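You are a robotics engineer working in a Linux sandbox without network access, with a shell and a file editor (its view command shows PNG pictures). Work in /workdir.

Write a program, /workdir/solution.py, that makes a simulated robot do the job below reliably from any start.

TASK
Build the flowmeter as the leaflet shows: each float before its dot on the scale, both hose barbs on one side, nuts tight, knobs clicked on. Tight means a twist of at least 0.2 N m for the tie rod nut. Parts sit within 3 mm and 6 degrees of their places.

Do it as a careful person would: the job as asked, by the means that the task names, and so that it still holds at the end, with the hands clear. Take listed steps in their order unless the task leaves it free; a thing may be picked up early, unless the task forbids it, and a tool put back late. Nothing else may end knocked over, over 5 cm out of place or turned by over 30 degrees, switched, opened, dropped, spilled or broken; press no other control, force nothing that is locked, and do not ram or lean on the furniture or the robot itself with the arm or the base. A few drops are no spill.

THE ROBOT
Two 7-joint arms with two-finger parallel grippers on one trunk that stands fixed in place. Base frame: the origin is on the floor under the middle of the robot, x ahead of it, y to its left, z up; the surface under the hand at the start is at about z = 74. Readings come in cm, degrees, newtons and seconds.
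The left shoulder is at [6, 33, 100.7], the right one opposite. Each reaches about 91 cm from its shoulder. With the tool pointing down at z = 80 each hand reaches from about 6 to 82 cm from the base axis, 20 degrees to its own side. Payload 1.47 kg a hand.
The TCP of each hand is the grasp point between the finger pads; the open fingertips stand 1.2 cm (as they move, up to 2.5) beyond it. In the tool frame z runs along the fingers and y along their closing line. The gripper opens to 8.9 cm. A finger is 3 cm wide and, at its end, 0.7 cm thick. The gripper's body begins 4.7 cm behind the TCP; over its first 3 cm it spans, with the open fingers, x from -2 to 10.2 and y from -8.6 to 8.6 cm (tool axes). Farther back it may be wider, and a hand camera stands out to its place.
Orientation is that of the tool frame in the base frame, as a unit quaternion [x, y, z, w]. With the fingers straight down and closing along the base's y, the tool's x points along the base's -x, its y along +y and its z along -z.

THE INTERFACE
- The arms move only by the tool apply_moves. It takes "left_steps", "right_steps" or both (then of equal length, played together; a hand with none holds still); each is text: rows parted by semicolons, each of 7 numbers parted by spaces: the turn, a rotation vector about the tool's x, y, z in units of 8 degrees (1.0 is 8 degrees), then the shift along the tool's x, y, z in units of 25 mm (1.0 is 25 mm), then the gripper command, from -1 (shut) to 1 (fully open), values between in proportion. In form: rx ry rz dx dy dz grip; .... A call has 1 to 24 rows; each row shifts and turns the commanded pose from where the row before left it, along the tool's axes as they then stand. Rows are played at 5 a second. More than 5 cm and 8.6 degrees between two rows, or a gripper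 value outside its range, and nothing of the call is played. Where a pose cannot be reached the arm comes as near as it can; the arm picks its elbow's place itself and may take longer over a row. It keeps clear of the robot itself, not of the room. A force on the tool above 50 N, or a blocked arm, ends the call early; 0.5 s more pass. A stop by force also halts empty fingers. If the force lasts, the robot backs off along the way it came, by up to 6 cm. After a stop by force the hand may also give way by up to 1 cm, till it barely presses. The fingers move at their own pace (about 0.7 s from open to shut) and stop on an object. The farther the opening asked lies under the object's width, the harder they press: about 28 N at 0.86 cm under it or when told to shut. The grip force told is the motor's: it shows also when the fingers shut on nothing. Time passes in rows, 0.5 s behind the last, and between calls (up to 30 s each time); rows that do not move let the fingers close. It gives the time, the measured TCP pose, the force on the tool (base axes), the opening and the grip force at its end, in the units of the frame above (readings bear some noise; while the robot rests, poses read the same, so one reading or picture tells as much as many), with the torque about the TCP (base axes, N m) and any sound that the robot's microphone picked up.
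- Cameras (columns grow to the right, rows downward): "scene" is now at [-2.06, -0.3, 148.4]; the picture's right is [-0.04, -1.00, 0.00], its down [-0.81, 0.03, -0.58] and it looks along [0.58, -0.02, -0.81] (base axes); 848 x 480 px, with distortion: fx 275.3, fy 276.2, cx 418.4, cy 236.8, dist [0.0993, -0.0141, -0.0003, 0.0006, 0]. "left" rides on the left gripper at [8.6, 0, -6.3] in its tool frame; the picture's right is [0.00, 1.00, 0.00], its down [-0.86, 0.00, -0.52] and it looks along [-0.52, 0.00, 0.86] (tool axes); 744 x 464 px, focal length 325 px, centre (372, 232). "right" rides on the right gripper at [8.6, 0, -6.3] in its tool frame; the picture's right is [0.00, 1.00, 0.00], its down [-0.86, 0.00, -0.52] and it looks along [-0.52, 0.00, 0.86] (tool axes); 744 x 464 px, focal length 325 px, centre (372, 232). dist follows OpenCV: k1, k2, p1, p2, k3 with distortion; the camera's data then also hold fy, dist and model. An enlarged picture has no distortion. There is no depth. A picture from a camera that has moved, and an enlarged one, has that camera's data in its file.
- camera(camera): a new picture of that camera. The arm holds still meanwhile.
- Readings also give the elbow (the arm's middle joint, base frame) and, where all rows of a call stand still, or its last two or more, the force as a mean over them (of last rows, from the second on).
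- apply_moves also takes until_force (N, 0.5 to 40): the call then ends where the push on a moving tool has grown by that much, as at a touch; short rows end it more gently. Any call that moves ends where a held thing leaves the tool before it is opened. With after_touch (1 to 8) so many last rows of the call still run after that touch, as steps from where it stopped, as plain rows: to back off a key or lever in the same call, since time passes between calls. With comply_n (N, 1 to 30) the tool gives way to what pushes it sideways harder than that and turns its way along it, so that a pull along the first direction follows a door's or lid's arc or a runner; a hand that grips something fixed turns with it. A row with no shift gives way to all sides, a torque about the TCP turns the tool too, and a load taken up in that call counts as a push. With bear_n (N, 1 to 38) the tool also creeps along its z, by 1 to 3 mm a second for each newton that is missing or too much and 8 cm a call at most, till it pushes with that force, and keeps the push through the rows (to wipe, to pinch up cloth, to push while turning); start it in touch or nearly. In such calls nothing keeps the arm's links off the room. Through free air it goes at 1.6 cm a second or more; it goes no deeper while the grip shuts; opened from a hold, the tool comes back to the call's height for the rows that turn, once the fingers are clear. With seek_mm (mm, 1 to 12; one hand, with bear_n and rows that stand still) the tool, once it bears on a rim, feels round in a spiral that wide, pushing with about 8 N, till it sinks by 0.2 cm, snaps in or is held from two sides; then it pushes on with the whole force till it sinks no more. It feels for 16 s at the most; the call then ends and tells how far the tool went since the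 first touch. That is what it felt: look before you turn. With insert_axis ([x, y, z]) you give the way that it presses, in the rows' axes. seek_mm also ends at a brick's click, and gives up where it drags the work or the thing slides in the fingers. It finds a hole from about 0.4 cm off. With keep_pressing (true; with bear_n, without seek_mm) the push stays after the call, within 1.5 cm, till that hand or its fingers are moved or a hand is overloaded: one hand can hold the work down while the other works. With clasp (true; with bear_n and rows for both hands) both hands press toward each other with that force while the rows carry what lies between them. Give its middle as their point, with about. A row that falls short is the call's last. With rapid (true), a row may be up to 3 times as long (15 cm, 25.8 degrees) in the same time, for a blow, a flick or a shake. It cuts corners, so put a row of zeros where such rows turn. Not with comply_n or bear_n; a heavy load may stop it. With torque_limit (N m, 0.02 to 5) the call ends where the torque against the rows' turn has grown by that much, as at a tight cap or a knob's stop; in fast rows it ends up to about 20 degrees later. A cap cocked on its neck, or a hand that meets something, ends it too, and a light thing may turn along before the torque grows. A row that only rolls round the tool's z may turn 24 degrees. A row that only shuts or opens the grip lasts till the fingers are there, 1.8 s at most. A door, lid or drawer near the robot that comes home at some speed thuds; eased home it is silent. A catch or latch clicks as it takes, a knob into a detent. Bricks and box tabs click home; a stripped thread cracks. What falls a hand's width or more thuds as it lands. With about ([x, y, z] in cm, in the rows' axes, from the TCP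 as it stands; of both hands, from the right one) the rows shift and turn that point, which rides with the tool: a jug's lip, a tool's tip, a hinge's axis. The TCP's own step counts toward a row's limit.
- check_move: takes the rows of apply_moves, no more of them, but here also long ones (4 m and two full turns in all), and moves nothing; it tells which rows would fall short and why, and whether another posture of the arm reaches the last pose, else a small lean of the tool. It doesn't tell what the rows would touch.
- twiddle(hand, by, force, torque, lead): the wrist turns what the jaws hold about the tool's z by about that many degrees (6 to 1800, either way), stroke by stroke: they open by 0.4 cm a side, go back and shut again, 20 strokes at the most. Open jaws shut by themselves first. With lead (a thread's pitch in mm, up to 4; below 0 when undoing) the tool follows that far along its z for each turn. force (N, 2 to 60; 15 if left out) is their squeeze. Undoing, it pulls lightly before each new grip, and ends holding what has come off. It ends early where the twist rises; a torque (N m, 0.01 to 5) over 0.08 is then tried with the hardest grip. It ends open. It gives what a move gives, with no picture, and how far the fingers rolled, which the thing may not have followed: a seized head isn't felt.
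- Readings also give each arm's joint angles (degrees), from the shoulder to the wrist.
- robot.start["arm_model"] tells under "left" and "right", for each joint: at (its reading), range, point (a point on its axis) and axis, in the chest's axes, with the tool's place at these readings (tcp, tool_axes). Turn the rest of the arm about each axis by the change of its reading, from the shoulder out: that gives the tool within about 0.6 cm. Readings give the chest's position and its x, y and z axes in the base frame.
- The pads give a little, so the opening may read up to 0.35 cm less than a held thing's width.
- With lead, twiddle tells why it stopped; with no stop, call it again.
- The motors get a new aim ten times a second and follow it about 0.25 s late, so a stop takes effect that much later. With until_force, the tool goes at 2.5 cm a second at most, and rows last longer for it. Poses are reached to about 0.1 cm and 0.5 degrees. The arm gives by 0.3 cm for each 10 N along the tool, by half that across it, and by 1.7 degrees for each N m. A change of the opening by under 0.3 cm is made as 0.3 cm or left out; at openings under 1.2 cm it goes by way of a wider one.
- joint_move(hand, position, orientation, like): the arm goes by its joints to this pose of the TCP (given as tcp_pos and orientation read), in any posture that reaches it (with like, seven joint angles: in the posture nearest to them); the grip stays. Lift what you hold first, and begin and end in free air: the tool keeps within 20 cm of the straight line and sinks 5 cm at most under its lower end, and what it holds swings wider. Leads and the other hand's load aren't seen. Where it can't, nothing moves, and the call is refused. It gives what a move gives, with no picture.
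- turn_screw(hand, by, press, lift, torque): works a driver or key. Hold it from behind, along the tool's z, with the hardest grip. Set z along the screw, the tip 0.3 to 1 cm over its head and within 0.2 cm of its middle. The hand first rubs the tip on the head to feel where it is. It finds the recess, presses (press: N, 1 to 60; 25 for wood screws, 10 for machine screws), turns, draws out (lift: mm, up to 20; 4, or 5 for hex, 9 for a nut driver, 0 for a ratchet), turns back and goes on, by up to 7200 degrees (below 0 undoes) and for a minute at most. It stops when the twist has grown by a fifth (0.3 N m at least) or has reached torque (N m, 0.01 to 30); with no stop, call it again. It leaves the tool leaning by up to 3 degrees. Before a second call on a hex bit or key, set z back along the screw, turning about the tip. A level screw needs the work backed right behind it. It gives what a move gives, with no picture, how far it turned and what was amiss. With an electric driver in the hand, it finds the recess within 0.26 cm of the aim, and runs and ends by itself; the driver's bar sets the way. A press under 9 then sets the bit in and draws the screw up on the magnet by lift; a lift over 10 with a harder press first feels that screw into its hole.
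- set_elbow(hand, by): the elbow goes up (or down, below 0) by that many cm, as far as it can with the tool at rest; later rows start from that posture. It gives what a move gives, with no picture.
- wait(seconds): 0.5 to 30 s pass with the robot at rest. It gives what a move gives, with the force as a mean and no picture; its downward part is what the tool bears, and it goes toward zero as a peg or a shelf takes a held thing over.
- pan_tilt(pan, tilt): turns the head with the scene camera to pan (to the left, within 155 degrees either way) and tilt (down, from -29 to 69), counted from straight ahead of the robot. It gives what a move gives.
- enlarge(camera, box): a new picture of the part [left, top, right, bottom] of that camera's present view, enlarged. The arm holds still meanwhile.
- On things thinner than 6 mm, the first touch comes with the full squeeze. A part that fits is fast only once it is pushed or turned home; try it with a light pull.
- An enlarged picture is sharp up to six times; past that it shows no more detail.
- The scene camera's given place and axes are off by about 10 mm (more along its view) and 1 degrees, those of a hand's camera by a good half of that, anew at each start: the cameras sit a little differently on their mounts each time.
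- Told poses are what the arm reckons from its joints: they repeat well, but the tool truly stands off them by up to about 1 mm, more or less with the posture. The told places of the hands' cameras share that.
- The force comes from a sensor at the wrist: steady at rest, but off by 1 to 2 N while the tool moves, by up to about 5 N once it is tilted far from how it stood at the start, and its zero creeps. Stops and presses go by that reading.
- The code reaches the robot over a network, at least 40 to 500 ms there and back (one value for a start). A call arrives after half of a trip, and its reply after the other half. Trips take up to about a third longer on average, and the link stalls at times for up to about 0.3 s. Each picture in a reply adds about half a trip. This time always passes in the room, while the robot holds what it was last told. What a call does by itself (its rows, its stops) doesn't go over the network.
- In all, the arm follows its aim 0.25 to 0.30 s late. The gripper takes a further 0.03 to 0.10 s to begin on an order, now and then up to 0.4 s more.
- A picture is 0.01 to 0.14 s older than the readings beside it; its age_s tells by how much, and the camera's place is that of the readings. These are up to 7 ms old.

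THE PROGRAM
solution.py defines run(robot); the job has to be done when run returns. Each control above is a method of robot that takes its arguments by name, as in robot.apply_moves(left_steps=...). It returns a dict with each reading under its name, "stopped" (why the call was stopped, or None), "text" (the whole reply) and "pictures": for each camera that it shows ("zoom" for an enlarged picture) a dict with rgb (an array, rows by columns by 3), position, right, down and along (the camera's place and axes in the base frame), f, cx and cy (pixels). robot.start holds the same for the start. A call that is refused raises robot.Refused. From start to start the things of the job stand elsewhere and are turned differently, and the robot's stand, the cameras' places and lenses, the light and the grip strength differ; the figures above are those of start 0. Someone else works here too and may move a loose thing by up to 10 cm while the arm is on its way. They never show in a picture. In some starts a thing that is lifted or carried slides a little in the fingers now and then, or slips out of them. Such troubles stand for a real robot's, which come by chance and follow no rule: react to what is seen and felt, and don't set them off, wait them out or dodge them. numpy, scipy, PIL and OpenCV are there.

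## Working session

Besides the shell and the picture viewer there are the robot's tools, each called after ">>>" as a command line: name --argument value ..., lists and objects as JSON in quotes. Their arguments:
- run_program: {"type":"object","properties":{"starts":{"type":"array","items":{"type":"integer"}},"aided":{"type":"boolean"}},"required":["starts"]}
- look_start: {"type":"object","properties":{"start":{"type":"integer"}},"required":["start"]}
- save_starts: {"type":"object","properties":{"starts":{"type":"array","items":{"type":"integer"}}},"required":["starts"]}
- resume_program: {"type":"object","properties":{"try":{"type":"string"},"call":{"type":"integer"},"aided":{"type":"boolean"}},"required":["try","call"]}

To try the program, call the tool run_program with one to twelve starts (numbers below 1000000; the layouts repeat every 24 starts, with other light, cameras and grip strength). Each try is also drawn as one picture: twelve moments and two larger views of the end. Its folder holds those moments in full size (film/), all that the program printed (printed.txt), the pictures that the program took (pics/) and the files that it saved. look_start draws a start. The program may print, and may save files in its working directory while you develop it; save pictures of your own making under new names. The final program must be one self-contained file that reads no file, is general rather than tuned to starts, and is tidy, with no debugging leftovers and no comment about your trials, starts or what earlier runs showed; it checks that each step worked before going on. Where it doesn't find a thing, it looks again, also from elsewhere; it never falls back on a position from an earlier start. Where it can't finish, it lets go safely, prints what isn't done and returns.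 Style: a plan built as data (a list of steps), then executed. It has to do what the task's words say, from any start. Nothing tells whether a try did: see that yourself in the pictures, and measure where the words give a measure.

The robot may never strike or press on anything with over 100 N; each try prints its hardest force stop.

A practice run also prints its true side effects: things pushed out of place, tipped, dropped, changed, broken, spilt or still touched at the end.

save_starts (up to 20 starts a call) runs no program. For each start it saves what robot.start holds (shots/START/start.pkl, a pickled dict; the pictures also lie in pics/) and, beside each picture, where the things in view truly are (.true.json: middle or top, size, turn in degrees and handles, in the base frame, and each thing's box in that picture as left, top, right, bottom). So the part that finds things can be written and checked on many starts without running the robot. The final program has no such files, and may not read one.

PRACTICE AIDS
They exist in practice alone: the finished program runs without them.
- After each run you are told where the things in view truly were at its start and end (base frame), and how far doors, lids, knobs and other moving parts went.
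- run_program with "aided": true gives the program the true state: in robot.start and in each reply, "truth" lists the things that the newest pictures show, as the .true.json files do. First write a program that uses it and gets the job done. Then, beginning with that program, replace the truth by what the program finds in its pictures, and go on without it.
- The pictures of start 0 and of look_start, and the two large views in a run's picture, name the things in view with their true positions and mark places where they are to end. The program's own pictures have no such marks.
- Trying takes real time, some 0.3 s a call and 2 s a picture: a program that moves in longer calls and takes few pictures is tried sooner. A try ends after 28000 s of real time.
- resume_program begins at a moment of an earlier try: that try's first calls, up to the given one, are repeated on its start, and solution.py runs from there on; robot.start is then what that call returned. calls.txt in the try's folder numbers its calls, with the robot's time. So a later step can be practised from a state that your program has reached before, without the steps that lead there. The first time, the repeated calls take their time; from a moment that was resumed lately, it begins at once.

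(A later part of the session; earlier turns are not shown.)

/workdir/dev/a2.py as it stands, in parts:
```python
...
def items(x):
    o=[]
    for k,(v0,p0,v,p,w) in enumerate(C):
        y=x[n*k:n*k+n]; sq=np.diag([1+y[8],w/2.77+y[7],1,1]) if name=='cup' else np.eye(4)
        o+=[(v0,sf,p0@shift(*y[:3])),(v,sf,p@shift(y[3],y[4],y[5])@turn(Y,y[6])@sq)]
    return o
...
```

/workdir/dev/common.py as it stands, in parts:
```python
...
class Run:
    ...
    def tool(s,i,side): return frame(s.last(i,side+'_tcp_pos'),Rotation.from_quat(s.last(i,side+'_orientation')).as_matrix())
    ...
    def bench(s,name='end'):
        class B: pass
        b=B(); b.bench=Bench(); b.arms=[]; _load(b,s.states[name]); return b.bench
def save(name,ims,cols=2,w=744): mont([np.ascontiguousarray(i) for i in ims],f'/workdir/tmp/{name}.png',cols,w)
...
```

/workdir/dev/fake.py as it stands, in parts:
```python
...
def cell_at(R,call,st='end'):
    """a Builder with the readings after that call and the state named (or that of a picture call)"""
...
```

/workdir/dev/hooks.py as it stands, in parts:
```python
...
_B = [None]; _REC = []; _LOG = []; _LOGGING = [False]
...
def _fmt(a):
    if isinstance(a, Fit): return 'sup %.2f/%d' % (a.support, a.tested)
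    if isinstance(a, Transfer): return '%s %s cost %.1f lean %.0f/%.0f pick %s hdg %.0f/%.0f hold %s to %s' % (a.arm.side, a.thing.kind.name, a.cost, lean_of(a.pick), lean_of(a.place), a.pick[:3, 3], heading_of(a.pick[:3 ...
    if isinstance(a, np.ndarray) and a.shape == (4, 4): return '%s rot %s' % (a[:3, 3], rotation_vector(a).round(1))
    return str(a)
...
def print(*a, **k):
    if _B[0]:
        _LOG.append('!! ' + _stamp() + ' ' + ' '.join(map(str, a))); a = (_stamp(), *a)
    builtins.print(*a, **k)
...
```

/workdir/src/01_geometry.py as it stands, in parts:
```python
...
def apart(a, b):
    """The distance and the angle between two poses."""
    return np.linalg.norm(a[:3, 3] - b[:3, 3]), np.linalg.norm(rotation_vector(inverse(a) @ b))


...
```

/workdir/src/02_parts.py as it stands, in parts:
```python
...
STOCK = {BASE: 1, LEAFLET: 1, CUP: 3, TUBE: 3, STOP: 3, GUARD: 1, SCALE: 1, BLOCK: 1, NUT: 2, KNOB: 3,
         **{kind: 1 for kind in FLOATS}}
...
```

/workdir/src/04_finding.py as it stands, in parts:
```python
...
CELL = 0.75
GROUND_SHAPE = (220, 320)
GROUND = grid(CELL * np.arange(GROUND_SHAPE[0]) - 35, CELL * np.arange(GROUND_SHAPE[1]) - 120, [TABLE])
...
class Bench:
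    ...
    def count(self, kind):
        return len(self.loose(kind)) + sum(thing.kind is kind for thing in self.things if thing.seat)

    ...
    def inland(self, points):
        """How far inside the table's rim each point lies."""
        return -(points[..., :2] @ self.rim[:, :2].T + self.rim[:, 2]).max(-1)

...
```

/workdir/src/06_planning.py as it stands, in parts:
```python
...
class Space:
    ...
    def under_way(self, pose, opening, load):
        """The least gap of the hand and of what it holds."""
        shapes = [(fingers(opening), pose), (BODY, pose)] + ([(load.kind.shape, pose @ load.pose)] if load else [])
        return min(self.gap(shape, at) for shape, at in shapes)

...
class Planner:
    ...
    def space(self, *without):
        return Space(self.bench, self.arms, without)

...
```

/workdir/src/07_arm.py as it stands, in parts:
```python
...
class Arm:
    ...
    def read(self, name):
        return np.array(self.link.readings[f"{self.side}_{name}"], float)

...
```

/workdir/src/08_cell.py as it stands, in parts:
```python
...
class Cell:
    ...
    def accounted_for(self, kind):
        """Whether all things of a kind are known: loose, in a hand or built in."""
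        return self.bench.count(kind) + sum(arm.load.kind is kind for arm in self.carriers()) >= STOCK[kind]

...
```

```bash
cd /workdir && F='tumbled\|stops so far\|locate\|trued'; for s in 76 85; do echo "#### $s"; grep -v "$F" runs/032_start$s/log.txt | sed -n '/== tube guard/,/== scale plate/p' | cut -c1-250 | head -48; done;  echo "#### 78"; grep -v "$F" runs/032_start78/log.txt | sed -n '/== scale plate/,$p' | cut -c1-250 | head -36
```

```text
#### 76
== tube guard  call 247  t 522 cpu 120
   [252 538s] refit stand sup 0.86/1082 [-0.05 -0.08  0.03] rot [-0.  -0.  -0.5]
   [252 538s] plan right tube guard cost 3.2 lean 0/0 pick [ 66.34 -18.84  85.65] hdg 123/11 hold [ 1.9   0.   11.02] to [53.3   9.82 87.24]
   [255 544s] grip tube guard 0.41 25.9 [-0.4 -0.6 -0.1]
   [256 546s] route 99 [np.float64(16.2), np.float64(25.9), np.float64(16.8)]
!! [256 546s] DROP tube guard share 0.60 at [53.74  2.33 11.92] in base [ 2.95  4.74 11.91]
!! [258 553s] tube guard: the held thing left the tool
   [266 571s] trace tube guard sup 0.73/345 [55.8  -3.24 75.38] (82, -175) TRUTH [([55.6, -3.3, 75.6], 83)]
   [268 589s] trace tube guard sup 0.62/476 [55.8  -3.24 75.38] (82, -175) TRUTH [([55.6, -3.3, 75.6], 83)]
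   [268 589s] drag tube guard right 0.0 [55.8  -3.24 78.25] rot [-180.    0.    0.] [61.4  -3.24 78.25] rot [-180.    0.    0.]
!! [277 631s] tube guard: there was no way to take the tube guard as it lay
   [284 643s] trace tube guard sup 0.84/321 [61.23 -3.64 75.09] (82, -173) TRUTH [([61.1, -3.7, 75.4], 83)]
   [286 658s] trace tube guard sup 0.82/433 [61.24 -3.7  75.1 ] (83, -172) TRUTH [([61.1, -3.7, 75.4], 83)]
   [286 658s] drag tube guard right 0.0 [61.24 -3.7  77.84] rot [166.3  68.9  -0. ] [66.09 -0.9  77.84] rot [166.3  68.9  -0. ]
!! [290 688s] tube guard: there was no way to take the tube guard as it lay
   [296 698s] trace tube guard sup 0.84/355 [64.96 -1.54 73.94] (88, -170) TRUTH [([65.0, -1.5, 74.2], 90)]
   [298 714s] trace tube guard sup 0.87/472 [64.95 -1.56 73.93] (88, -170) TRUTH [([65.0, -1.5, 74.2], 90)]
   [300 733s] brink [ 42.15 -12.75  74.  ] rot [  -0.   -0. -135.] [ 40.75 -12.75  74.  ] rot [  0.   0. 180.]
   [302 737s] examine nut sup 0.93/143 [ 55.85 -11.7   73.98] rot [0. 0. 0.] 
   [302 737s] plan right nut cost 0.6 lean 0/0 pick [ 55.85 -11.7   76.78] hdg 45/15 hold [0.  0.  2.8] to [ 55.   -41.25  76.8 ]
   [308 745s] grip nut 2.57 28.0 [ 0.1 -0.9 -0.2]
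   [309 746s] route 99 [np.float64(4.7), np.float64(5.3), np.float64(5.3)]
   [312 750s] hold nut sup 0.92/337 [ 0.09  0.01 -0.02] rot [ 0.4  0.4 -0. ]
   [312 750s] hold nut sup 0.92/337 [ 0.09  0.01 -0.02] rot [ 0.4  0.4 -0. ]
   [314 756s]   felt [-0.01  0.   -0.02] [0.3 0.1 0.5]
   [319 768s] examine knob sup 0.73/132 [58.97 -7.17 74.01] rot [0. 0. 0.] 
   [319 768s] plan right knob cost 3.5 lean 15/15 pick [58.72 -7.17 77.04] hdg 180/150 hold [0.54 0.   2.99] to [ 56.28 -23.87  77.02]
   [322 773s] grip knob 1.97 28.1 [-0.2 -0.4 -0.1]
   [323 775s] route 99 [np.float64(5.0), np.float64(5.6), np.float64(5.6)]
   [326 778s] hold knob sup 0.75/312 [ 0.21  0.01 -0.15] rot [-0.  -3.4  0. ]
   [326 778s] hold knob sup 0.76/312 [ 0.24  0.01 -0.16] rot [ 0.  -3.8  0. ]
   [329 784s]   felt [ 0.03 -0.08 -0.24] [ 0.1  0.3 -0.1]
   [331 787s] drag tube guard left 7.0 [64.78 -0.57 76.27] rot [-109.6  142.8    0. ] [55.52 -5.53 76.27] rot [-118.7  135.3    0. ]
   [342 823s] slid sup 0.60/185 [0.05 0.54 0.  ] rot [ 0.   0.  -1.4] TRUTH [([56.5, -6.5, 74.2], 90)]
   [342 823s] drag tube guard left 7.0 [56.08 -5.41 76.27] rot [-127.3  127.3    0. ] [ 49.04 -11.1   76.27] rot [-81.1 160.7   0. ]
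   [349 843s] slid sup 0.61/188 [-0.13  0.54  0.  ] rot [0.  0.  4.8] TRUTH [([49.2, -12.4, 74.2], 90)]
   [349 843s] drag tube guard left 7.0 [ 49.51 -11.14  76.27] rot [-68.9 166.3   0. ] [ 42.86 -12.04  76.27] rot [-24.1 178.4   0. ]
   [356 861s] slid sup 0.68/217 [-0.32  0.84  0.  ] rot [0.  0.  5.8] TRUTH [([42.7, -13.2, 74.2], 90)]
   [356 861s] drag tube guard right 7.0 [ 43.61 -12.35  76.27] rot [173.9  46.6  -0. ] [ 42.86 -12.04  76.27] rot [176.   37.7  -0. ]
   [364 886s] slid sup 0.60/182 [ 0.05 -0.08  0.  ] rot [0.  0.  0.9] TRUTH [([42.0, -12.8, 74.2], 90)]
   [368 904s] plan left tube guard cost 12.5 lean 45/8 pick [ 39.06 -13.33  82.01] hdg 141/-169 hold [-3.16 -0.   10.73] to [53.46  9.86 87.26]
   [373 916s] grip tube guard 0.43 25.8 [-0.9  0.4  0.5]
   [374 917s] route 99 [np.float64(10.0), np.float64(18.4), np.float64(16.8)]
   [378 924s] refit base sup 0.79/1823 [-0.1  -0.02  0.05] rot [ 0.   0.2 -0.2]
   [382 939s]   square [-1.34 -0.59 -0.91] [-0.1  0.   0.8]
   [385 942s]   lead-in stopped [-1.25 -0.01 -0.  ]
   [389 945s] refit base sup 0.85/1886 [ 0.05  0.02 -0.04] rot [-0.  -0.   0.1]
   [394 956s]   square [-1.4  -0.62  2.03] [-0.2  0.   0.3]
#### 85
== tube guard  call 233  t 479 cpu 115
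   [238 494s] refit stand sup 0.80/1109 [0.08 0.25 0.06] rot [ 0.  -0.   0.1]
   [238 494s] plan right tube guard cost 2.9 lean 0/0 pick [ 64.37 -23.21  85.68] hdg 60/20 hold [-1.9   0.   11.02] to [55.07 -3.11 87.2 ]
   [244 502s] grip tube guard 0.38 25.8 [0.5 0.  0.4]
   [245 505s] route 99 [np.float64(16.2), np.float64(26.1), np.float64(16.8)]
!! [246 507s] DROP tube guard share 0.61 at [46.26 -0.49  1.54] in base [ 5.4  -8.22  1.53]
!! [248 514s] tube guard: the held thing left the tool
   [248 514s] route 99 [np.float64(12.6), np.float64(26.1), np.float64(16.8)]
   [251 517s] refit base sup 0.81/1885 [ 0.07 -0.26  0.04] rot [-0.4  0.1  0. ]
   [253 526s]   square [ 1.31 -0.55  1.27] [ 0.3 -0.2  0.8]
   [257 536s]   lead-in found no end [-1.59 -0.   -0.47]
   [258 537s] route 5 [np.float64(18.2), np.float64(18.2), np.float64(18.2)]
   [261 539s] refit base sup 0.83/1956 [0.01 0.01 0.03] rot [-0.3 -0.5 -0.1]
   [266 552s]   square [ 1.23 -0.57 -0.02] [ 0.4 -0.3  0.5]
   [271 563s]   lead-in found no end [-1.72  0.03 -0.4 ]
   [272 564s] route 7 [np.float64(18.3), np.float64(18.3), np.float64(18.2)]
   [275 566s] refit base sup 0.82/1944 [ 0.01  0.04 -0.  ] rot [ 0. -0. -0.]
   [277 578s]   square [ 1.15 -0.45 -0.01] [ 0.3 -0.4  0.9]
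   [281 587s]   lead-in [-1.47  0.04 -0.49] -1.0 [-0.5 -0.4 -0.5] [0.01 0.14 0.01]
   [282 592s]   levelling stopped [-1.48 -0.02  0.08]
   [286 595s] refit base sup 0.82/1950 [ 0.02 -0.03  0.02] rot [-0.  -0.1  0. ]
   [289 607s]   square [ 1.17 -0.55 -0.02] [ 0.1 -0.4  0.9]
   [296 618s]   lead-in found no end [-1.6  -0.   -0.45]
   [297 620s] route 7 [np.float64(18.3), np.float64(18.3), np.float64(18.2)]
   [300 622s] refit base sup 0.82/1945 [-0.   -0.   -0.02] rot [-0.   0.  -0.1]
   [302 632s]   square [ 1.18 -0.48  0.05] [ 0.5 -0.2  0.3]
   [307 637s]   lead-in stopped [ 1.31 -0.02 -0.03]
   [311 639s] refit base sup 0.83/1950 [-0.01  0.01  0.  ] rot [ 0. -0.  0.]
   [316 652s]   square [ 1.2  -0.53 -0.  ] [ 0.4 -0.3  0.7]
   [323 664s]   lead-in found no end [-1.58  0.04 -0.43]
   [324 666s] route 6 [np.float64(18.2), np.float64(18.2), np.float64(18.2)]
   [327 668s] refit base sup 0.81/1942 [-0.02 -0.03  0.02] rot [-0.   0.1  0. ]
   [330 680s]   square [ 1.34 -0.49 -0.04] [ 0.4 -0.2  0.4]
   [336 691s]   lead-in [-1.32 -0.01 -0.43] -1.0 [ 0.  -0.2 -0.3] [0.01 0.05 0.01]
   [338 698s]   felt [1.34 0.46 0.89] [-0.3 -0.4  1.5]
!! [339 699s] tube guard: the tube guard does not go in
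   [342 700s] refit base sup 0.81/1948 [ 0.03  0.01 -0.02] rot [-0.  -0.1 -0.1]
   [347 714s]   square [ 1.31 -0.49  0.1 ] [ 0.5 -0.1  0.2]
   [351 724s]   lead-in found no end [-1.64  0.04 -0.48]
   [352 725s] route 7 [np.float64(18.2), np.float64(18.2), np.float64(18.2)]
   [355 727s] refit base sup 0.81/1946 [-0.04 -0.02 -0.  ] rot [-0.   0.1  0. ]
   [357 739s]   square [ 1.23 -0.57 -0.  ] [ 0.6 -0.2  0.2]
   [361 748s]   lead-in found no end [-1.67 -0.04 -0.43]
   [362 749s] route 7 [np.float64(18.3), np.float64(18.3), np.float64(18.2)]
   [365 752s] refit base sup 0.82/1945 [0.01 0.01 0.01] rot [ 0.  0. -0.]
   [367 763s]   square [ 1.21 -0.59  0.06] [ 0.7 -0.2  0. ]
   [374 775s]   lead-in [-0.84 -0.   -0.51] -1.0 [-1.  -0.6 -0.4] [-0.02  0.24  0.  ]
   [375 779s]   levelling stopped [-0.91  0.03 -0.09]
#### 78
== scale plate  call 418  t 1458 cpu 738
   [421 1465s] refit stand sup 0.93/660 [-0.04 -0.13 -0.1 ] rot [-0.  -0.2  0. ]
   [421 1465s] plan right scale plate cost 3.0 lean 0/0 pick [ 54.87 -31.61  85.57] hdg -82/113 hold [-1.9  -0.   11.02] to [48.03 -8.93 87.27]
   [424 1472s] grip scale plate 0.4 25.3 [ 0.4  0.2 -0.8]
   [425 1475s] route 99 [np.float64(16.1), np.float64(18.2), np.float64(16.9)]
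!! [426 1479s] DROP scale plate share 0.75 at [ 43.13 -16.43   1.52] in base [-3.08 10.09  1.44]
!! [428 1486s] scale plate: the held thing left the tool
   [428 1486s] route 99 [np.float64(17.9), np.float64(32.0), np.float64(32.0)]
   [430 1490s] route 27 [np.float64(32.0), np.float64(32.0), np.float64(32.0)]
   [432 1496s] route 23 [np.float64(32.0), np.float64(32.0), np.float64(32.0)]
   [434 1502s] route 99 [np.float64(32.0), np.float64(32.0), np.float64(32.0)]
   [437 1516s] route 99 [np.float64(32.0), np.float64(32.0), np.float64(32.0)]
   [440 1529s] route 9 [np.float64(32.1), np.float64(32.1), np.float64(32.0)]
   [442 1538s] route 99 [np.float64(32.1), np.float64(32.0), np.float64(32.0)]
   [446 1559s] route 58 [np.float64(43.0), np.float64(43.0), np.float64(16.9)]
   [450 1569s] refit base sup 0.86/1894 [ 0.09  0.16 -0.  ] rot [-0.2 -0.4  0.1]
   [455 1583s]   square [-1.3   0.56  0.1 ] [ 0.6  0.3 -0.3]
   [459 1587s]   lead-in stopped [-1.3   0.04  0.02]
   [463 1589s] refit base sup 0.89/1884 [ 0.02  0.02 -0.01] rot [ 0.1 -0.   0. ]
   [465 1599s]   square [-1.3   0.54  1.41] [ 0.4  0.3 -0.5]
   [471 1610s]   lead-in found no end [ 1.59  0.03 -0.38]
   [473 1612s] route 47 [np.float64(20.3), np.float64(20.3), np.float64(18.3)]
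   [476 1615s] refit base sup 0.87/1909 [ 0.02 -0.04  0.04] rot [-0.1 -0.  -0.1]
   [481 1629s]   square [-1.29  0.55 -0.  ] [ 0.4  0.5 -0.5]
   [488 1641s]   lead-in [ 1.36  0.07 -0.46] 1.0 [ 1.2 -1.4 -0.9] [-0.24 -0.03 -0.03]
   [490 1648s]   felt [-0.59  1.26  0.83] [ 0.7 -1.   0.9]
   [492 1650s]   felt [-0.54  1.25  0.84] [0.2 0.5 1.3]
   [496 1652s] refit base sup 0.84/1933 [-0.06  0.05 -0.05] rot [ 0.3 -0.2 -0.1]
   [500 1665s]   square [-1.33  0.53  0.26] [ 0.4  0.4 -0.3]
   [503 1668s]   lead-in stopped [-1.34 -0.01 -0.04]
   [507 1670s] refit base sup 0.84/1866 [0.04 0.01 0.06] rot [-0.2  0.3  0.2]
   [512 1685s]   square [-1.25  0.48 -0.04] [ 0.7  0.4 -0.2]
   [517 1695s]   lead-in found no end [ 1.59  0.01 -0.44]
   [519 1697s] route 44 [np.float64(26.4), np.float64(26.4), np.float64(18.3)]
   [522 1702s] refit base sup 0.88/1938 [-0.02  0.   -0.07] rot [ 0.1 -0.  -0. ]
   [525 1715s]   square [-1.32  0.59  0.08] [ 0.7  0.5 -0.2]
```

```bash
cd /workdir && cat > dev/calls.py <<'EOF'
exec(open('/workdir/dev/fake.py').read())
R=Run(sys.argv[1]); side=sys.argv[2]
for i in range(int(sys.argv[3]),int(sys.argv[4])+1):
    c=R.calls[i-1]; r=c['reply']; aim=c['aims'][side=='right']
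    if side+'_tcp_pos' not in r: print(i,c['control']); continue
    print(i,c['control'],{k:(v if not isinstance(v,str) else '%d rows'%(v.count(';')+1)) for k,v in c['kw'].items()},r.get('stopped'),r.get(side+'_tcp_pos'),aim[:3,3],r.get(side+'_force'),r.get(side+'_joint angles'),r.get(side+'_width'), 'err',np.round(apart(aim,R.tool(i,side)),2))
EOF
python dev/calls.py 032_start93 left 266 276; cat > dev/t25.py <<'EOF'
exec(open('/workdir/dev/fake.py').read())
R=Run('032_start93')
print(R.calls[268]['reply']['text'][:1200]); print(R.calls[268]['kw']); print(R.calls[269]['kw'])
b=cell_at(R,270,268); _B[0]=b; _LOGGING[0]=True
a=b.arms[0]; print(a.load.kind.name, _fmt(a.pose), [ (k.name,b.bench.count(k)) for k in STOCK if not b.accounted_for(k)])
sp=b.planner.space(); print('gap',sp.under_way(a.pose,1.2,a.load))
EOF
python dev/t25.py; grep -v 'tumbled\|stops so far\|locate\|trued' runs/032_start93/log.txt | sed -n '/== look round/,/== seal cup 1/p' | cut -c1-200 | grep -v 'hold\|felt\|route\|grip' | head -40
```

```text
266 apply_moves {'left_steps': '11 rows'} None [62.0, -8.5, 92.78] [62.051 -8.588 92.732] [-0.3, 0.2, -0.4] [24.5, 45.3, 21.1, 61.9, -16.7, 68.2, 7.5] 1.21 err [0.11 0.15]
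267 camera
268 enlarge
269 apply_moves {'left_steps': '1 rows'} None [62.65, -8.96, 93.25] [62.805 -9.051 93.251] [0.2, 0.4, 0.3] [35.1, 64.8, 7.1, 22.5, -6.5, 92.1, 1.0] 1.21 err [0.18 0.53]
270 apply_moves {'left_steps': '2 rows'} None [62.59, -8.95, 93.17] [62.805 -9.051 91.501] [-0.4, 0.2, -0.4] [35.2, 64.8, 7.1, 22.6, -6.6, 92.1, 0.9] 1.21 err [1.69 0.38]
271 apply_moves {'left_steps': '24 rows', 'until_force': 3} stopped in row 11 (left hand): the force on the tool changed by as much as was asked; the commanded pose now lies on the row's line, as far along as the tool got [62.65, -8.92, 89.6] [62.59  -8.95  83.585] [0.0, -0.2, 0.0] [35.5, 57.8, 2.8, 41.2, -2.5, 80.5, 0.4] 1.21 err [6.02 0.18]
272 apply_moves {'left_steps': '1 rows'} None [62.65, -8.92, 89.62] [62.65 -8.92 89.6 ] [0.0, -0.1, 0.2] [35.5, 57.8, 2.8, 41.1, -2.5, 80.5, 0.4] 1.77 err [0.02 0.  ]
273 apply_moves {'left_steps': '6 rows'} None [62.62, -8.95, 92.51] [62.65 -8.92 92.6 ] [-0.1, 0.1, -0.2] [35.8, 61.2, 2.7, 30.2, -2.5, 88.0, 0.2] 1.77 err [0.1  0.14]
274 apply_moves {'left_steps': '24 rows'} None [31.99, 72.64, 106.09] [ 32.161  72.759 106.088] [-0.2, -0.2, -0.4] [-23.3, -1.3, -32.9, 102.7, -1.1, 78.4, 0.8] 1.77 err [0.21 0.37]
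275 apply_moves {'left_steps': '4 rows'} None [14.41, 73.98, 106.02] [ 14.514  74.15  106.   ] [0.4, 0.2, -0.8] [-33.5, -16.0, -39.1, 114.1, -10.1, 78.5, 8.9] 1.77 err [0.2  0.28]
276 set_elbow {'hand': '1 rows', 'by': 25} None [14.39, 74.01, 106.11] [ 14.41  73.98 106.02] [-0.1, 0.0, -0.3] [-33.5, -15.9, -39.1, 113.9, -10.2, 78.6, 8.9] 1.77 err [0.1  0.23]
time_s: 664.6
left_tcp_pos: [62.65, -8.96, 93.25]
left_orientation: [0.949, -0.316, 0.007, 0.001]
left_force: [0.2, 0.4, 0.3]
left_moment: [-0.05, 0.04, 0.0]
left_width: 1.21
left_gripper_force: 27.1
left_joint angles: [35.1, 64.8, 7.1, 22.5, -6.5, 92.1, 1.0]
left_elbow: [29.11, 15.9, 108.39]
right_tcp_pos: [11.93, -74.4, 105.8]
right_orientation: [0.755, -0.656, 0.001, -0.001]
right_force: [-0.1, -0.2, 0.1]
right_moment: [0.03, -0.03, 0.01]
right_width: 3.28
right_gripper_force: 0.1
right_joint angles: [-46.8, -14.1, -31.0, 114.5, -7.3, 77.7, 6.6]
right_elbow: [2.09, -32.81, 130.2]
left joints allow a turn about the tool's z of: [0.0, 0.0]
chest position: [0.01, 0.02, 100.69]
chest axes: [[1.0, 0.0, 0.0], [0.0, 1.0, 0.0], [0.0, 0.0, 1.0]]
head pan, tilt: [-1.7, 46.8]
{'left_steps': '-0.031232 -0.871793 0.004744 0.410653 -0.016724 -0.137409 -1.000000'}
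{'left_steps': '-0.002499 -0.032303 -0.007044 0.030909 -0.003174 0.350339 -1.000000;-0.002499 -0.032303 -0.007044 0.032492 -0.003265 0.350195 -1.000000'}
[0 666s] red float [62.59 -8.95 93.17] rot [170.7 -57.1   0.9] [('gold float', 0)]
[0 666s] gap 2.6008382967326904
== look round  call 0  t 0 cpu 1
== base within reach  call 32  t 98 cpu 31
   [34 108s] refit valve block sup 0.94/452 [-0.24  0.02 -0.11] rot [ 0.   0.1 -0.2]
   [51 152s] examine seal cup sup 0.95/293 [59.12 -7.63 74.02] rot [0. 0. 0.] TRUTH [([57.6, -21.0, 75.1], 0), ([59.1, -7.7, 75.1], 0), ([68.2, -44.7, 75.1], 0)]
   [66 188s] examine float stop sup 0.91/144 [ 57.22 -13.01  74.05] rot [0. 0. 0.] TRUTH [([54.6, 18.1, 74.9], 0), ([57.2, -13.1, 74.9], 0), ([65.6, 34.7, 74.9], 0)]
   [81 215s] tow -8.0 90.0 20.0 left 29.999999999999993
   [85 230s] refit base sup 0.93/974 [ 0.15 -0.05 -0.06] rot [ 0.  -0.  -0.1]
   [93 253s] refit base sup 0.81/726 [0.42 0.85 0.04] rot [-0.   0.1  1.2]
   [93 253s] tow 8.0 -105.0 14.0 right 29.940693475598035
   [100 276s] refit base sup 0.93/653 [0.2  0.12 0.13] rot [ 0.  -0.1  0.1]
   [108 296s] refit base sup 0.90/986 [-0.43  0.16 -0.05] rot [0.2 0.  2.5]
   [108 296s] tow -8.0 15.0 4.0 right 22.64549605316732
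   [110 302s] refit base sup 0.95/691 [-0.04  0.    0.06] rot [0.1 0.  0.1]
   [118 317s] refit base sup 0.93/616 [0.1  0.21 0.02] rot [-0.1 -0.1  2.2]
   [118 317s] tow 8.0 -105.0 2.0 right 15.120665061308879
   [120 323s] refit base sup 0.88/1085 [ 0.01 -0.03 -0.11] rot [0.  0.1 0.1]
   [127 337s] refit base sup 0.88/1065 [ 0.58 -0.01  0.  ] rot [0.  0.1 0.3]
== seal cup 1  call 127  t 337 cpu 62
```

```bash
cd /workdir && F='tumbled\|stops so far\|locate\|trued\|route\| hold \|felt\|grip'; for s in 74 89 93; do echo "#### $s"; grep -v "$F" runs/032_start$s/log.txt | sed -n '/== tube guard/,/== scale plate/p' | cut -c1-230 | head -42; done
```

```text
#### 74
== tube guard  call 281  t 609 cpu 164
   [286 623s] refit stand sup 0.91/1099 [-0.01  0.01 -0.01] rot [ 0.  -0.   0.1]
!! [290 631s] DROP tube guard share 0.21 at [ 51.81 -16.3    2.03] in base [ -1.   -18.51   2.06]
!! [292 635s] tube guard: the held thing left the tool
   [298 641s] trace tube guard sup 0.92/350 [ 50.48 -19.99  74.2 ] (90, -72) TRUTH [([50.5, -20.0, 74.2], 90)]
   [300 655s] trace tube guard sup 0.94/464 [ 50.44 -19.98  74.2 ] (90, -72) TRUTH [([50.5, -20.0, 74.2], 90)]
!! [302 677s] tube guard: the table's edge is not where it seemed
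   [304 685s] brink [ 40.42 -52.53  74.  ] rot [  -0.    -0.  -167.9] [ 38.68 -55.22  74.  ] rot [  -0.    -0.  -122.9]
   [306 689s] examine nut sup 0.89/140 [ 43.79 -23.28  73.99] rot [0. 0. 0.] 
   [318 709s]   robot: ['heard: thud, thud']
   [319 711s] drag tube guard right 7.0 [ 51.39 -19.66  76.27] rot [-173.9   46.6    0. ] [ 46.08 -30.29  76.27] rot [-171.1   56.     0. ]
   [326 733s] slid sup 0.98/181 [-1.13 -0.71  0.  ] rot [0.  0.  0.4] TRUTH [([46.0, -29.6, 74.2], 90)]
   [326 733s] drag tube guard right 7.0 [ 47.04 -29.35  76.27] rot [-173.9   46.6    0. ] [ 42.62 -39.4   76.27] rot [-173.7   47.3    0. ]
   [333 753s] slid sup 0.94/217 [-0.34  0.03  0.  ] rot [0.  0.  0.4] TRUTH [([41.9, -39.6, 74.2], 90)]
   [333 753s] drag tube guard right 7.0 [ 42.95 -39.35  76.27] rot [-173.9   46.6    0. ] [ 41.4  -50.02  76.27] rot [-173.7   47.1    0. ]
   [340 773s] slid sup 0.91/211 [-1.12 -1.27  0.  ] rot [0.  0.  0.5] TRUTH [([41.2, -48.8, 74.2], 90)]
   [340 773s] drag tube guard right 7.0 [ 42.23 -48.54  76.27] rot [-173.9   46.6    0. ] [ 41.4  -52.32  76.27] rot [-173.6   47.4    0. ]
   [344 784s]   robot: ['heard: thud']
   [346 787s] slid sup 0.14/185 [0.5  2.45 0.  ] rot [0.  0.  6.3] TRUTH [([46.5, -62.2, 0.2], 90)]
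!! [346 787s] tube guard: the tube guard has not come to the table's edge
   [352 794s] trace tube guard sup 0.49/350 [ 30.5  -36.88  78.54] (174, -90) TRUTH [([46.5, -62.2, 0.2], 90)]
   [354 809s] trace tube guard sup 0.39/569 [ 43.57 -51.77  79.65] (18, -3) TRUTH [([46.5, -62.2, 0.2], 90)]
   [356 826s] trace tube guard sup 0.38/641 [ 44.07 -51.61  78.78] (11, 0) TRUTH [([46.5, -62.2, 0.2], 90)]
   [358 844s] trace tube guard sup 0.36/736 [ 44.61 -52.42  78.67] (90, -91) TRUTH [([46.5, -62.2, 0.2], 90)]
   [360 865s] trace tube guard sup 0.29/734 [ 41.33 -51.72  78.79] (88, -81) TRUTH [([46.5, -62.2, 0.2], 90)]
   [384 942s] trace tube guard sup 0.49/363 [ 31.21 -33.11  78.83] (169, -90) TRUTH [([46.5, -62.2, 0.2], 90)]
   [386 958s] trace tube guard sup 0.43/423 [ 31.19 -38.29  78.8 ] (169, -90) TRUTH [([46.5, -62.2, 0.2], 90)]
   [388 985s] trace tube guard sup 0.43/530 [ 31.19 -37.7   78.81] (169, -90) TRUTH [([46.5, -62.2, 0.2], 90)]
   [390 1016s] trace tube guard sup 0.55/488 [ 31.4  -37.85  78.82] (166, -91) TRUTH [([46.5, -62.2, 0.2], 90)]
   [393 1048s] trace tube guard sup 0.51/507 [ 31.47 -40.95  78.84] (166, -90) TRUTH [([46.5, -62.2, 0.2], 90)]
!! [408 1108s] tube guard: no tube guard is to be found
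   [415 1125s] trace tube guard sup 0.51/464 [ 52.43 -52.73  80.2 ] (70, -38) TRUTH [([46.5, -62.2, 0.2], 90)]
   [418 1142s] trace tube guard sup 0.39/469 [ 31.93 -32.57  78.86] (161, -90) TRUTH [([46.5, -62.2, 0.2], 90)]
   [420 1160s] trace tube guard sup 0.29/651 [ 44.6  -50.56  79.85] (91, 22) TRUTH [([46.5, -62.2, 0.2], 90)]
   [422 1180s] trace tube guard sup 0.35/696 [ 43.75 -52.23  78.58] (17, 0) TRUTH [([46.5, -62.2, 0.2], 90)]
   [424 1202s] trace tube guard sup 0.33/717 [ 43.94 -51.35  79.01] (8, 0) TRUTH [([46.5, -62.2, 0.2], 90)]
!! [443 1264s] tube guard: no tube guard is to be found
!! [443 1264s] RESULT tube guard False
== scale plate  call 447  t 1277 cpu 541
#### 89
== tube guard  call 282  t 665 cpu 151
   [285 672s] refit stand sup 0.80/1112 [-0.2   0.48  0.05] rot [0.1 0.2 0.6]
!! [290 683s] DROP tube guard share 0.41 at [53.72 -8.06  5.85] in base [0.76 6.85 5.79]
!! [292 689s] tube guard: the held thing left the tool
   [298 697s] trace tube guard sup 0.79/283 [54.75 -8.39 75.39] (69, -91) TRUTH [([54.6, -8.4, 76.1], 69)]
   [300 714s] trace tube guard sup 0.79/459 [54.57 -8.39 75.91] (71, -90) TRUTH [([54.6, -8.4, 76.1], 69)]
   [302 731s] trace tube guard sup 0.72/705 [54.63 -8.37 76.11] (68, -90) TRUTH [([54.6, -8.4, 76.1], 69)]
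   [302 731s] drag tube guard right 0.0 [56.13 -8.32 78.52] rot [-180.    0.    0.] [61.73 -8.32 78.52] rot [-180.    0.    0.]
!! [307 768s] tube guard: there was no way to take the tube guard as it lay
   [314 783s] trace tube guard sup 0.78/266 [58.13 -8.48 74.15] (90, -91) TRUTH [([58.3, -8.3, 74.2], 90)]
   [317 808s] trace tube guard sup 0.65/538 [70.76 -1.65 77.86] (22, -94) TRUTH [([58.3, -8.3, 74.2], 90)]
   [319 830s] trace tube guard sup 0.85/422 [58.27 -8.32 74.2 ] (90, -91) TRUTH [([58.3, -8.3, 74.2], 90)]
   [321 853s] trace tube guard sup 0.83/370 [58.26 -8.29 74.2 ] (90, -91) TRUTH [([58.3, -8.3, 74.2], 90)]
   [325 890s] brink [64.  55.8 74. ] rot [  0.   0. 135.] [64.  58.5 74. ] rot [ 0.  0. 90.]
   [325 890s] drag tube guard right 7.0 [59.26 -8.32 76.27] rot [166.3  68.9  -0. ] [60.76  4.58 76.27] rot [167.3  66.4  -0. ]
   [335 924s] slid sup 0.96/223 [-0.34  0.06  0.  ] rot [ 0.  0. -0.] TRUTH [([60.0, 4.4, 74.2], 90)]
   [335 924s] drag tube guard left 7.0 [61.1   4.51 76.27] rot [-178.5   23.5    0. ] [61.11 15.38 76.27] rot [-178.5   23.5    0. ]
   [346 962s] slid sup 0.42/170 [-1.36 -2.26  0.  ] rot [0.  0.  2.2] TRUTH [([61.5, 22.2, 74.2], 90)]
!! [346 962s] tube guard: the tube guard has not come to the table's edge
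   [353 972s] trace tube guard sup 0.91/314 [61.54 22.22 74.2 ] (90, -91) TRUTH [([61.5, 22.2, 74.2], 90)]
   [355 990s] trace tube guard sup 0.89/435 [61.53 22.2  74.2 ] (90, -91) TRUTH [([61.5, 22.2, 74.2], 90)]
   [357 1013s] brink [61.75 55.8  74.  ] rot [  0.   0. 135.] [61.75 57.6  74.  ] rot [ 0.  0. 90.]
   [357 1013s] drag tube guard left 7.0 [62.53 22.19 76.27] rot [-127.3  127.3    0. ] [62.41 31.74 76.27] rot [-93.6 153.8   0. ]
   [364 1035s] slid sup 0.93/171 [-0.53  0.19  0.  ] rot [0.  0.  4.3] TRUTH [([61.9, 32.0, 74.2], 90)]
   [364 1035s] drag tube guard left 7.0 [62.83 31.39 76.27] rot [-109.6  142.8    0. ] [62.46 41.36 76.27] rot [-81.6 160.4   0. ]
   [371 1057s] slid sup 0.92/171 [-1.41 -0.11  0.  ] rot [0.  0.  2.3] TRUTH [([62.9, 41.3, 74.2], 90)]
   [371 1057s] drag tube guard left 7.0 [63.56 40.47 76.27] rot [-109.6  142.8    0. ] [62.46 51.19 76.27] rot [-106.7  145.     0. ]
   [378 1080s] slid sup 0.95/167 [-0.68 -0.29  0.  ] rot [0.  0.  0.6] TRUTH [([62.4, 51.8, 74.2], 90)]
   [378 1080s] drag tube guard left 7.0 [63.15 50.93 76.27] rot [-109.6  142.8    0. ] [62.46 55.09 76.27] rot [-108.9  143.4    0. ]
   [384 1098s] slid sup 0.49/143 [-2.15  2.36  0.  ] rot [0.  0.  1.4] TRUTH [([62.6, 51.9, 74.2], 90)]
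!! [384 1098s] tube guard: the tube guard has not come to the table's edge
!! [391 1110s] ^^^^^^^^^^^^^^^^^^^^^^^^^^^^^^^
    known = joined(placed(others))
  File "solution.py", line 271, in joined
    return Shape([moved(solid, pose) for shape, pose in pairs for solid in shape.solids],
                 [moved(mark, pose) for shape, pose in pairs for mark in shape.marks])
  File "solution.py", line 219, in __init__
    self.corners = np.vstack([carry(s.pose, grid(*zip(s.low, s.high))) for s in self.solids])
                   ~~~~~~~~~^^^^^^^^^^^^^^^^^^^^^^^^^^^^^^^^^^^^^^^^^^^^^^^^^^^^^^^^^^^^^^^^^
    return _nx.concatenate(arrs, 0, dtype=dtype, casting=casting)
           ~~~~~~~~~~~~~~~^^^^^^^^^^^^^^^^^^^^^^^^^^^^^^^^^^^^^^^
#### 93
== tube guard  call 365  t 903 cpu 180
   [371 922s] refit stand sup 0.84/1083 [0.05 0.02 0.12] rot [ 0.4 -0.1 -0.4]
!! [375 931s] DROP tube guard share 0.89 at [59.71 -9.74  7.22] in base [ 0.   -2.7   7.17]
!! [377 938s] tube guard: the held thing left the tool
   [383 948s] trace tube guard sup 0.65/239 [ 60.08 -10.64  79.82] (16, -67) TRUTH [([60.1, -10.8, 80.3], 18)]
   [385 968s] trace tube guard sup 0.57/339 [ 59.87 -10.75  79.93] (19, -67) TRUTH [([60.1, -10.8, 80.3], 18)]
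!! [385 968s] tube guard: there is no way to get at the tube guard
   [393 1009s] trace tube guard sup 0.62/334 [ 60.22 -10.88  79.72] (17, -66) TRUTH [([60.1, -10.8, 80.3], 18)]
   [396 1032s] trace tube guard sup 0.57/461 [ 60.25 -10.85  79.79] (16, -66) TRUTH [([60.1, -10.8, 80.3], 18)]
!! [396 1032s] tube guard: there is no way to get at the tube guard
   [402 1070s] trace tube guard sup 0.55/269 [ 60.01 -10.72  79.63] (15, -67) TRUTH [([60.1, -10.8, 80.3], 18)]
   [404 1092s] trace tube guard sup 0.65/386 [ 60.01 -10.72  79.57] (18, -67) TRUTH [([60.1, -10.8, 80.3], 18)]
   [404 1092s] drag tube guard left 0.0 [ 60.51 -10.86  87.03] rot [-21.6 163.7   2.8] [ 55.66 -13.66  87.03] rot [-21.6 163.7   2.8]
!! [409 1145s] tube guard: there was no way to take the tube guard as it lay
   [417 1163s] trace tube guard sup 0.76/218 [ 55.07 -13.88  74.2 ] (90, -66) TRUTH [([54.9, -13.7, 74.9], 82)]
   [420 1184s] trace tube guard sup 0.75/335 [ 55.07 -13.72  74.77] (83, -67) TRUTH [([54.9, -13.7, 74.9], 82)]
   [423 1209s] trace tube guard sup 0.76/392 [ 55.06 -13.73  74.75] (83, -67) TRUTH [([54.9, -13.7, 74.9], 82)]
   [423 1209s] drag tube guard left 0.0 [ 52.24 -15.44  77.08] rot [-46.6 173.9   0. ] [ 47.39 -18.24  77.08] rot [-46.6 173.9   0. ]
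   [430 1264s]   robot: ['heard: thud']
!! [431 1266s] tube guard: there was no way to take the tube guard as it lay
   [440 1287s] trace tube guard sup 0.41/431 [ 49.09 -15.99  79.6 ] (13, -89) TRUTH [([36.9, -18.9, 0.2], 90)]
   [442 1307s] trace tube guard sup 0.43/354 [ 59.79 -13.87  80.82] (161, -67) TRUTH [([36.9, -18.9, 0.2], 90)]
   [445 1332s] trace tube guard sup 0.31/690 [ 58.74 -12.34  83.36] (163, -67) TRUTH [([36.9, -18.9, 0.2], 90)]
   [448 1367s] trace tube guard sup 0.40/663 [ 57.51 -13.05  80.72] (13, -66) TRUTH [([36.9, -18.9, 0.2], 90)]
   [450 1394s] trace tube guard sup 0.36/692 [ 57.79 -11.25  83.46] (161, -67) TRUTH [([36.9, -18.9, 0.2], 90)]
   [474 1488s] trace tube guard sup 0.56/359 [ 50.67 -13.69  79.53] (3, -90) TRUTH [([36.9, -18.9, 0.2], 90)]
   [476 1507s] trace tube guard sup 0.45/290 [ 59.67 -11.3   79.37] (157, -67) TRUTH [([36.9, -18.9, 0.2], 90)]
   [478 1536s] trace tube guard sup 0.54/526 [ 51.79 -29.05  78.87] (16, -90) TRUTH [([36.9, -18.9, 0.2], 90)]
   [480 1567s] trace tube guard sup 0.53/618 [ 51.8  -29.02  78.9 ] (16, -90) TRUTH [([36.9, -18.9, 0.2], 90)]
   [482 1595s] trace tube guard sup 0.34/619 [ 50.74 -23.42  79.42] (4, -90) TRUTH [([36.9, -18.9, 0.2], 90)]
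!! [498 1663s] tube guard: no tube guard is to be found
!! [498 1663s] RESULT tube guard False
== scale plate  call 501  t 1676 cpu 673
```

```bash
cd /workdir && cat > dev/t26.py <<'EOF'
exec(open('/workdir/dev/fake.py').read())
ims=[]
for s in (74,87,89,91,93,72):
    R=Run('032_start%d'%s); f=glob.glob(R.dir+'/pics/000_scene.png')[0]; im=cv2.imread(f)[...,::-1].copy()
    cv2.putText(im,str(s),(10,60),0,1.5,(255,0,0),3); ims.append(im)
    B=R.bench('end'); m=np.zeros(GROUND_SHAPE+(3,),np.uint8)+255
    m[B.bare.reshape(GROUND_SHAPE)]=(200,170,120); ins=(B.inland(GROUND)>0).reshape(GROUND_SHAPE).astype(np.uint8)
    m[cv2.morphologyEx(ins,cv2.MORPH_GRADIENT,np.ones((2,2)))>0]=(255,0,0)
    B0=R.bench('seal cup 1'); ins=(B0.inland(GROUND)>0).reshape(GROUND_SHAPE).astype(np.uint8)
    m[cv2.morphologyEx(ins,cv2.MORPH_GRADIENT,np.ones((2,2)))>0]=(0,0,255)
    for x in range(-20,130,20): m[int((x+35)/CELL),::4]=0
    for y in range(-100,120,20): m[::4,int((y+120)/CELL)]=0
    ims.append(cv2.resize(m[::-1,::-1][20:201],(848,480),interpolation=cv2.INTER_NEAREST))
save('t22',ims,4,500)
EOF
python dev/t26.py
```

```text
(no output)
```

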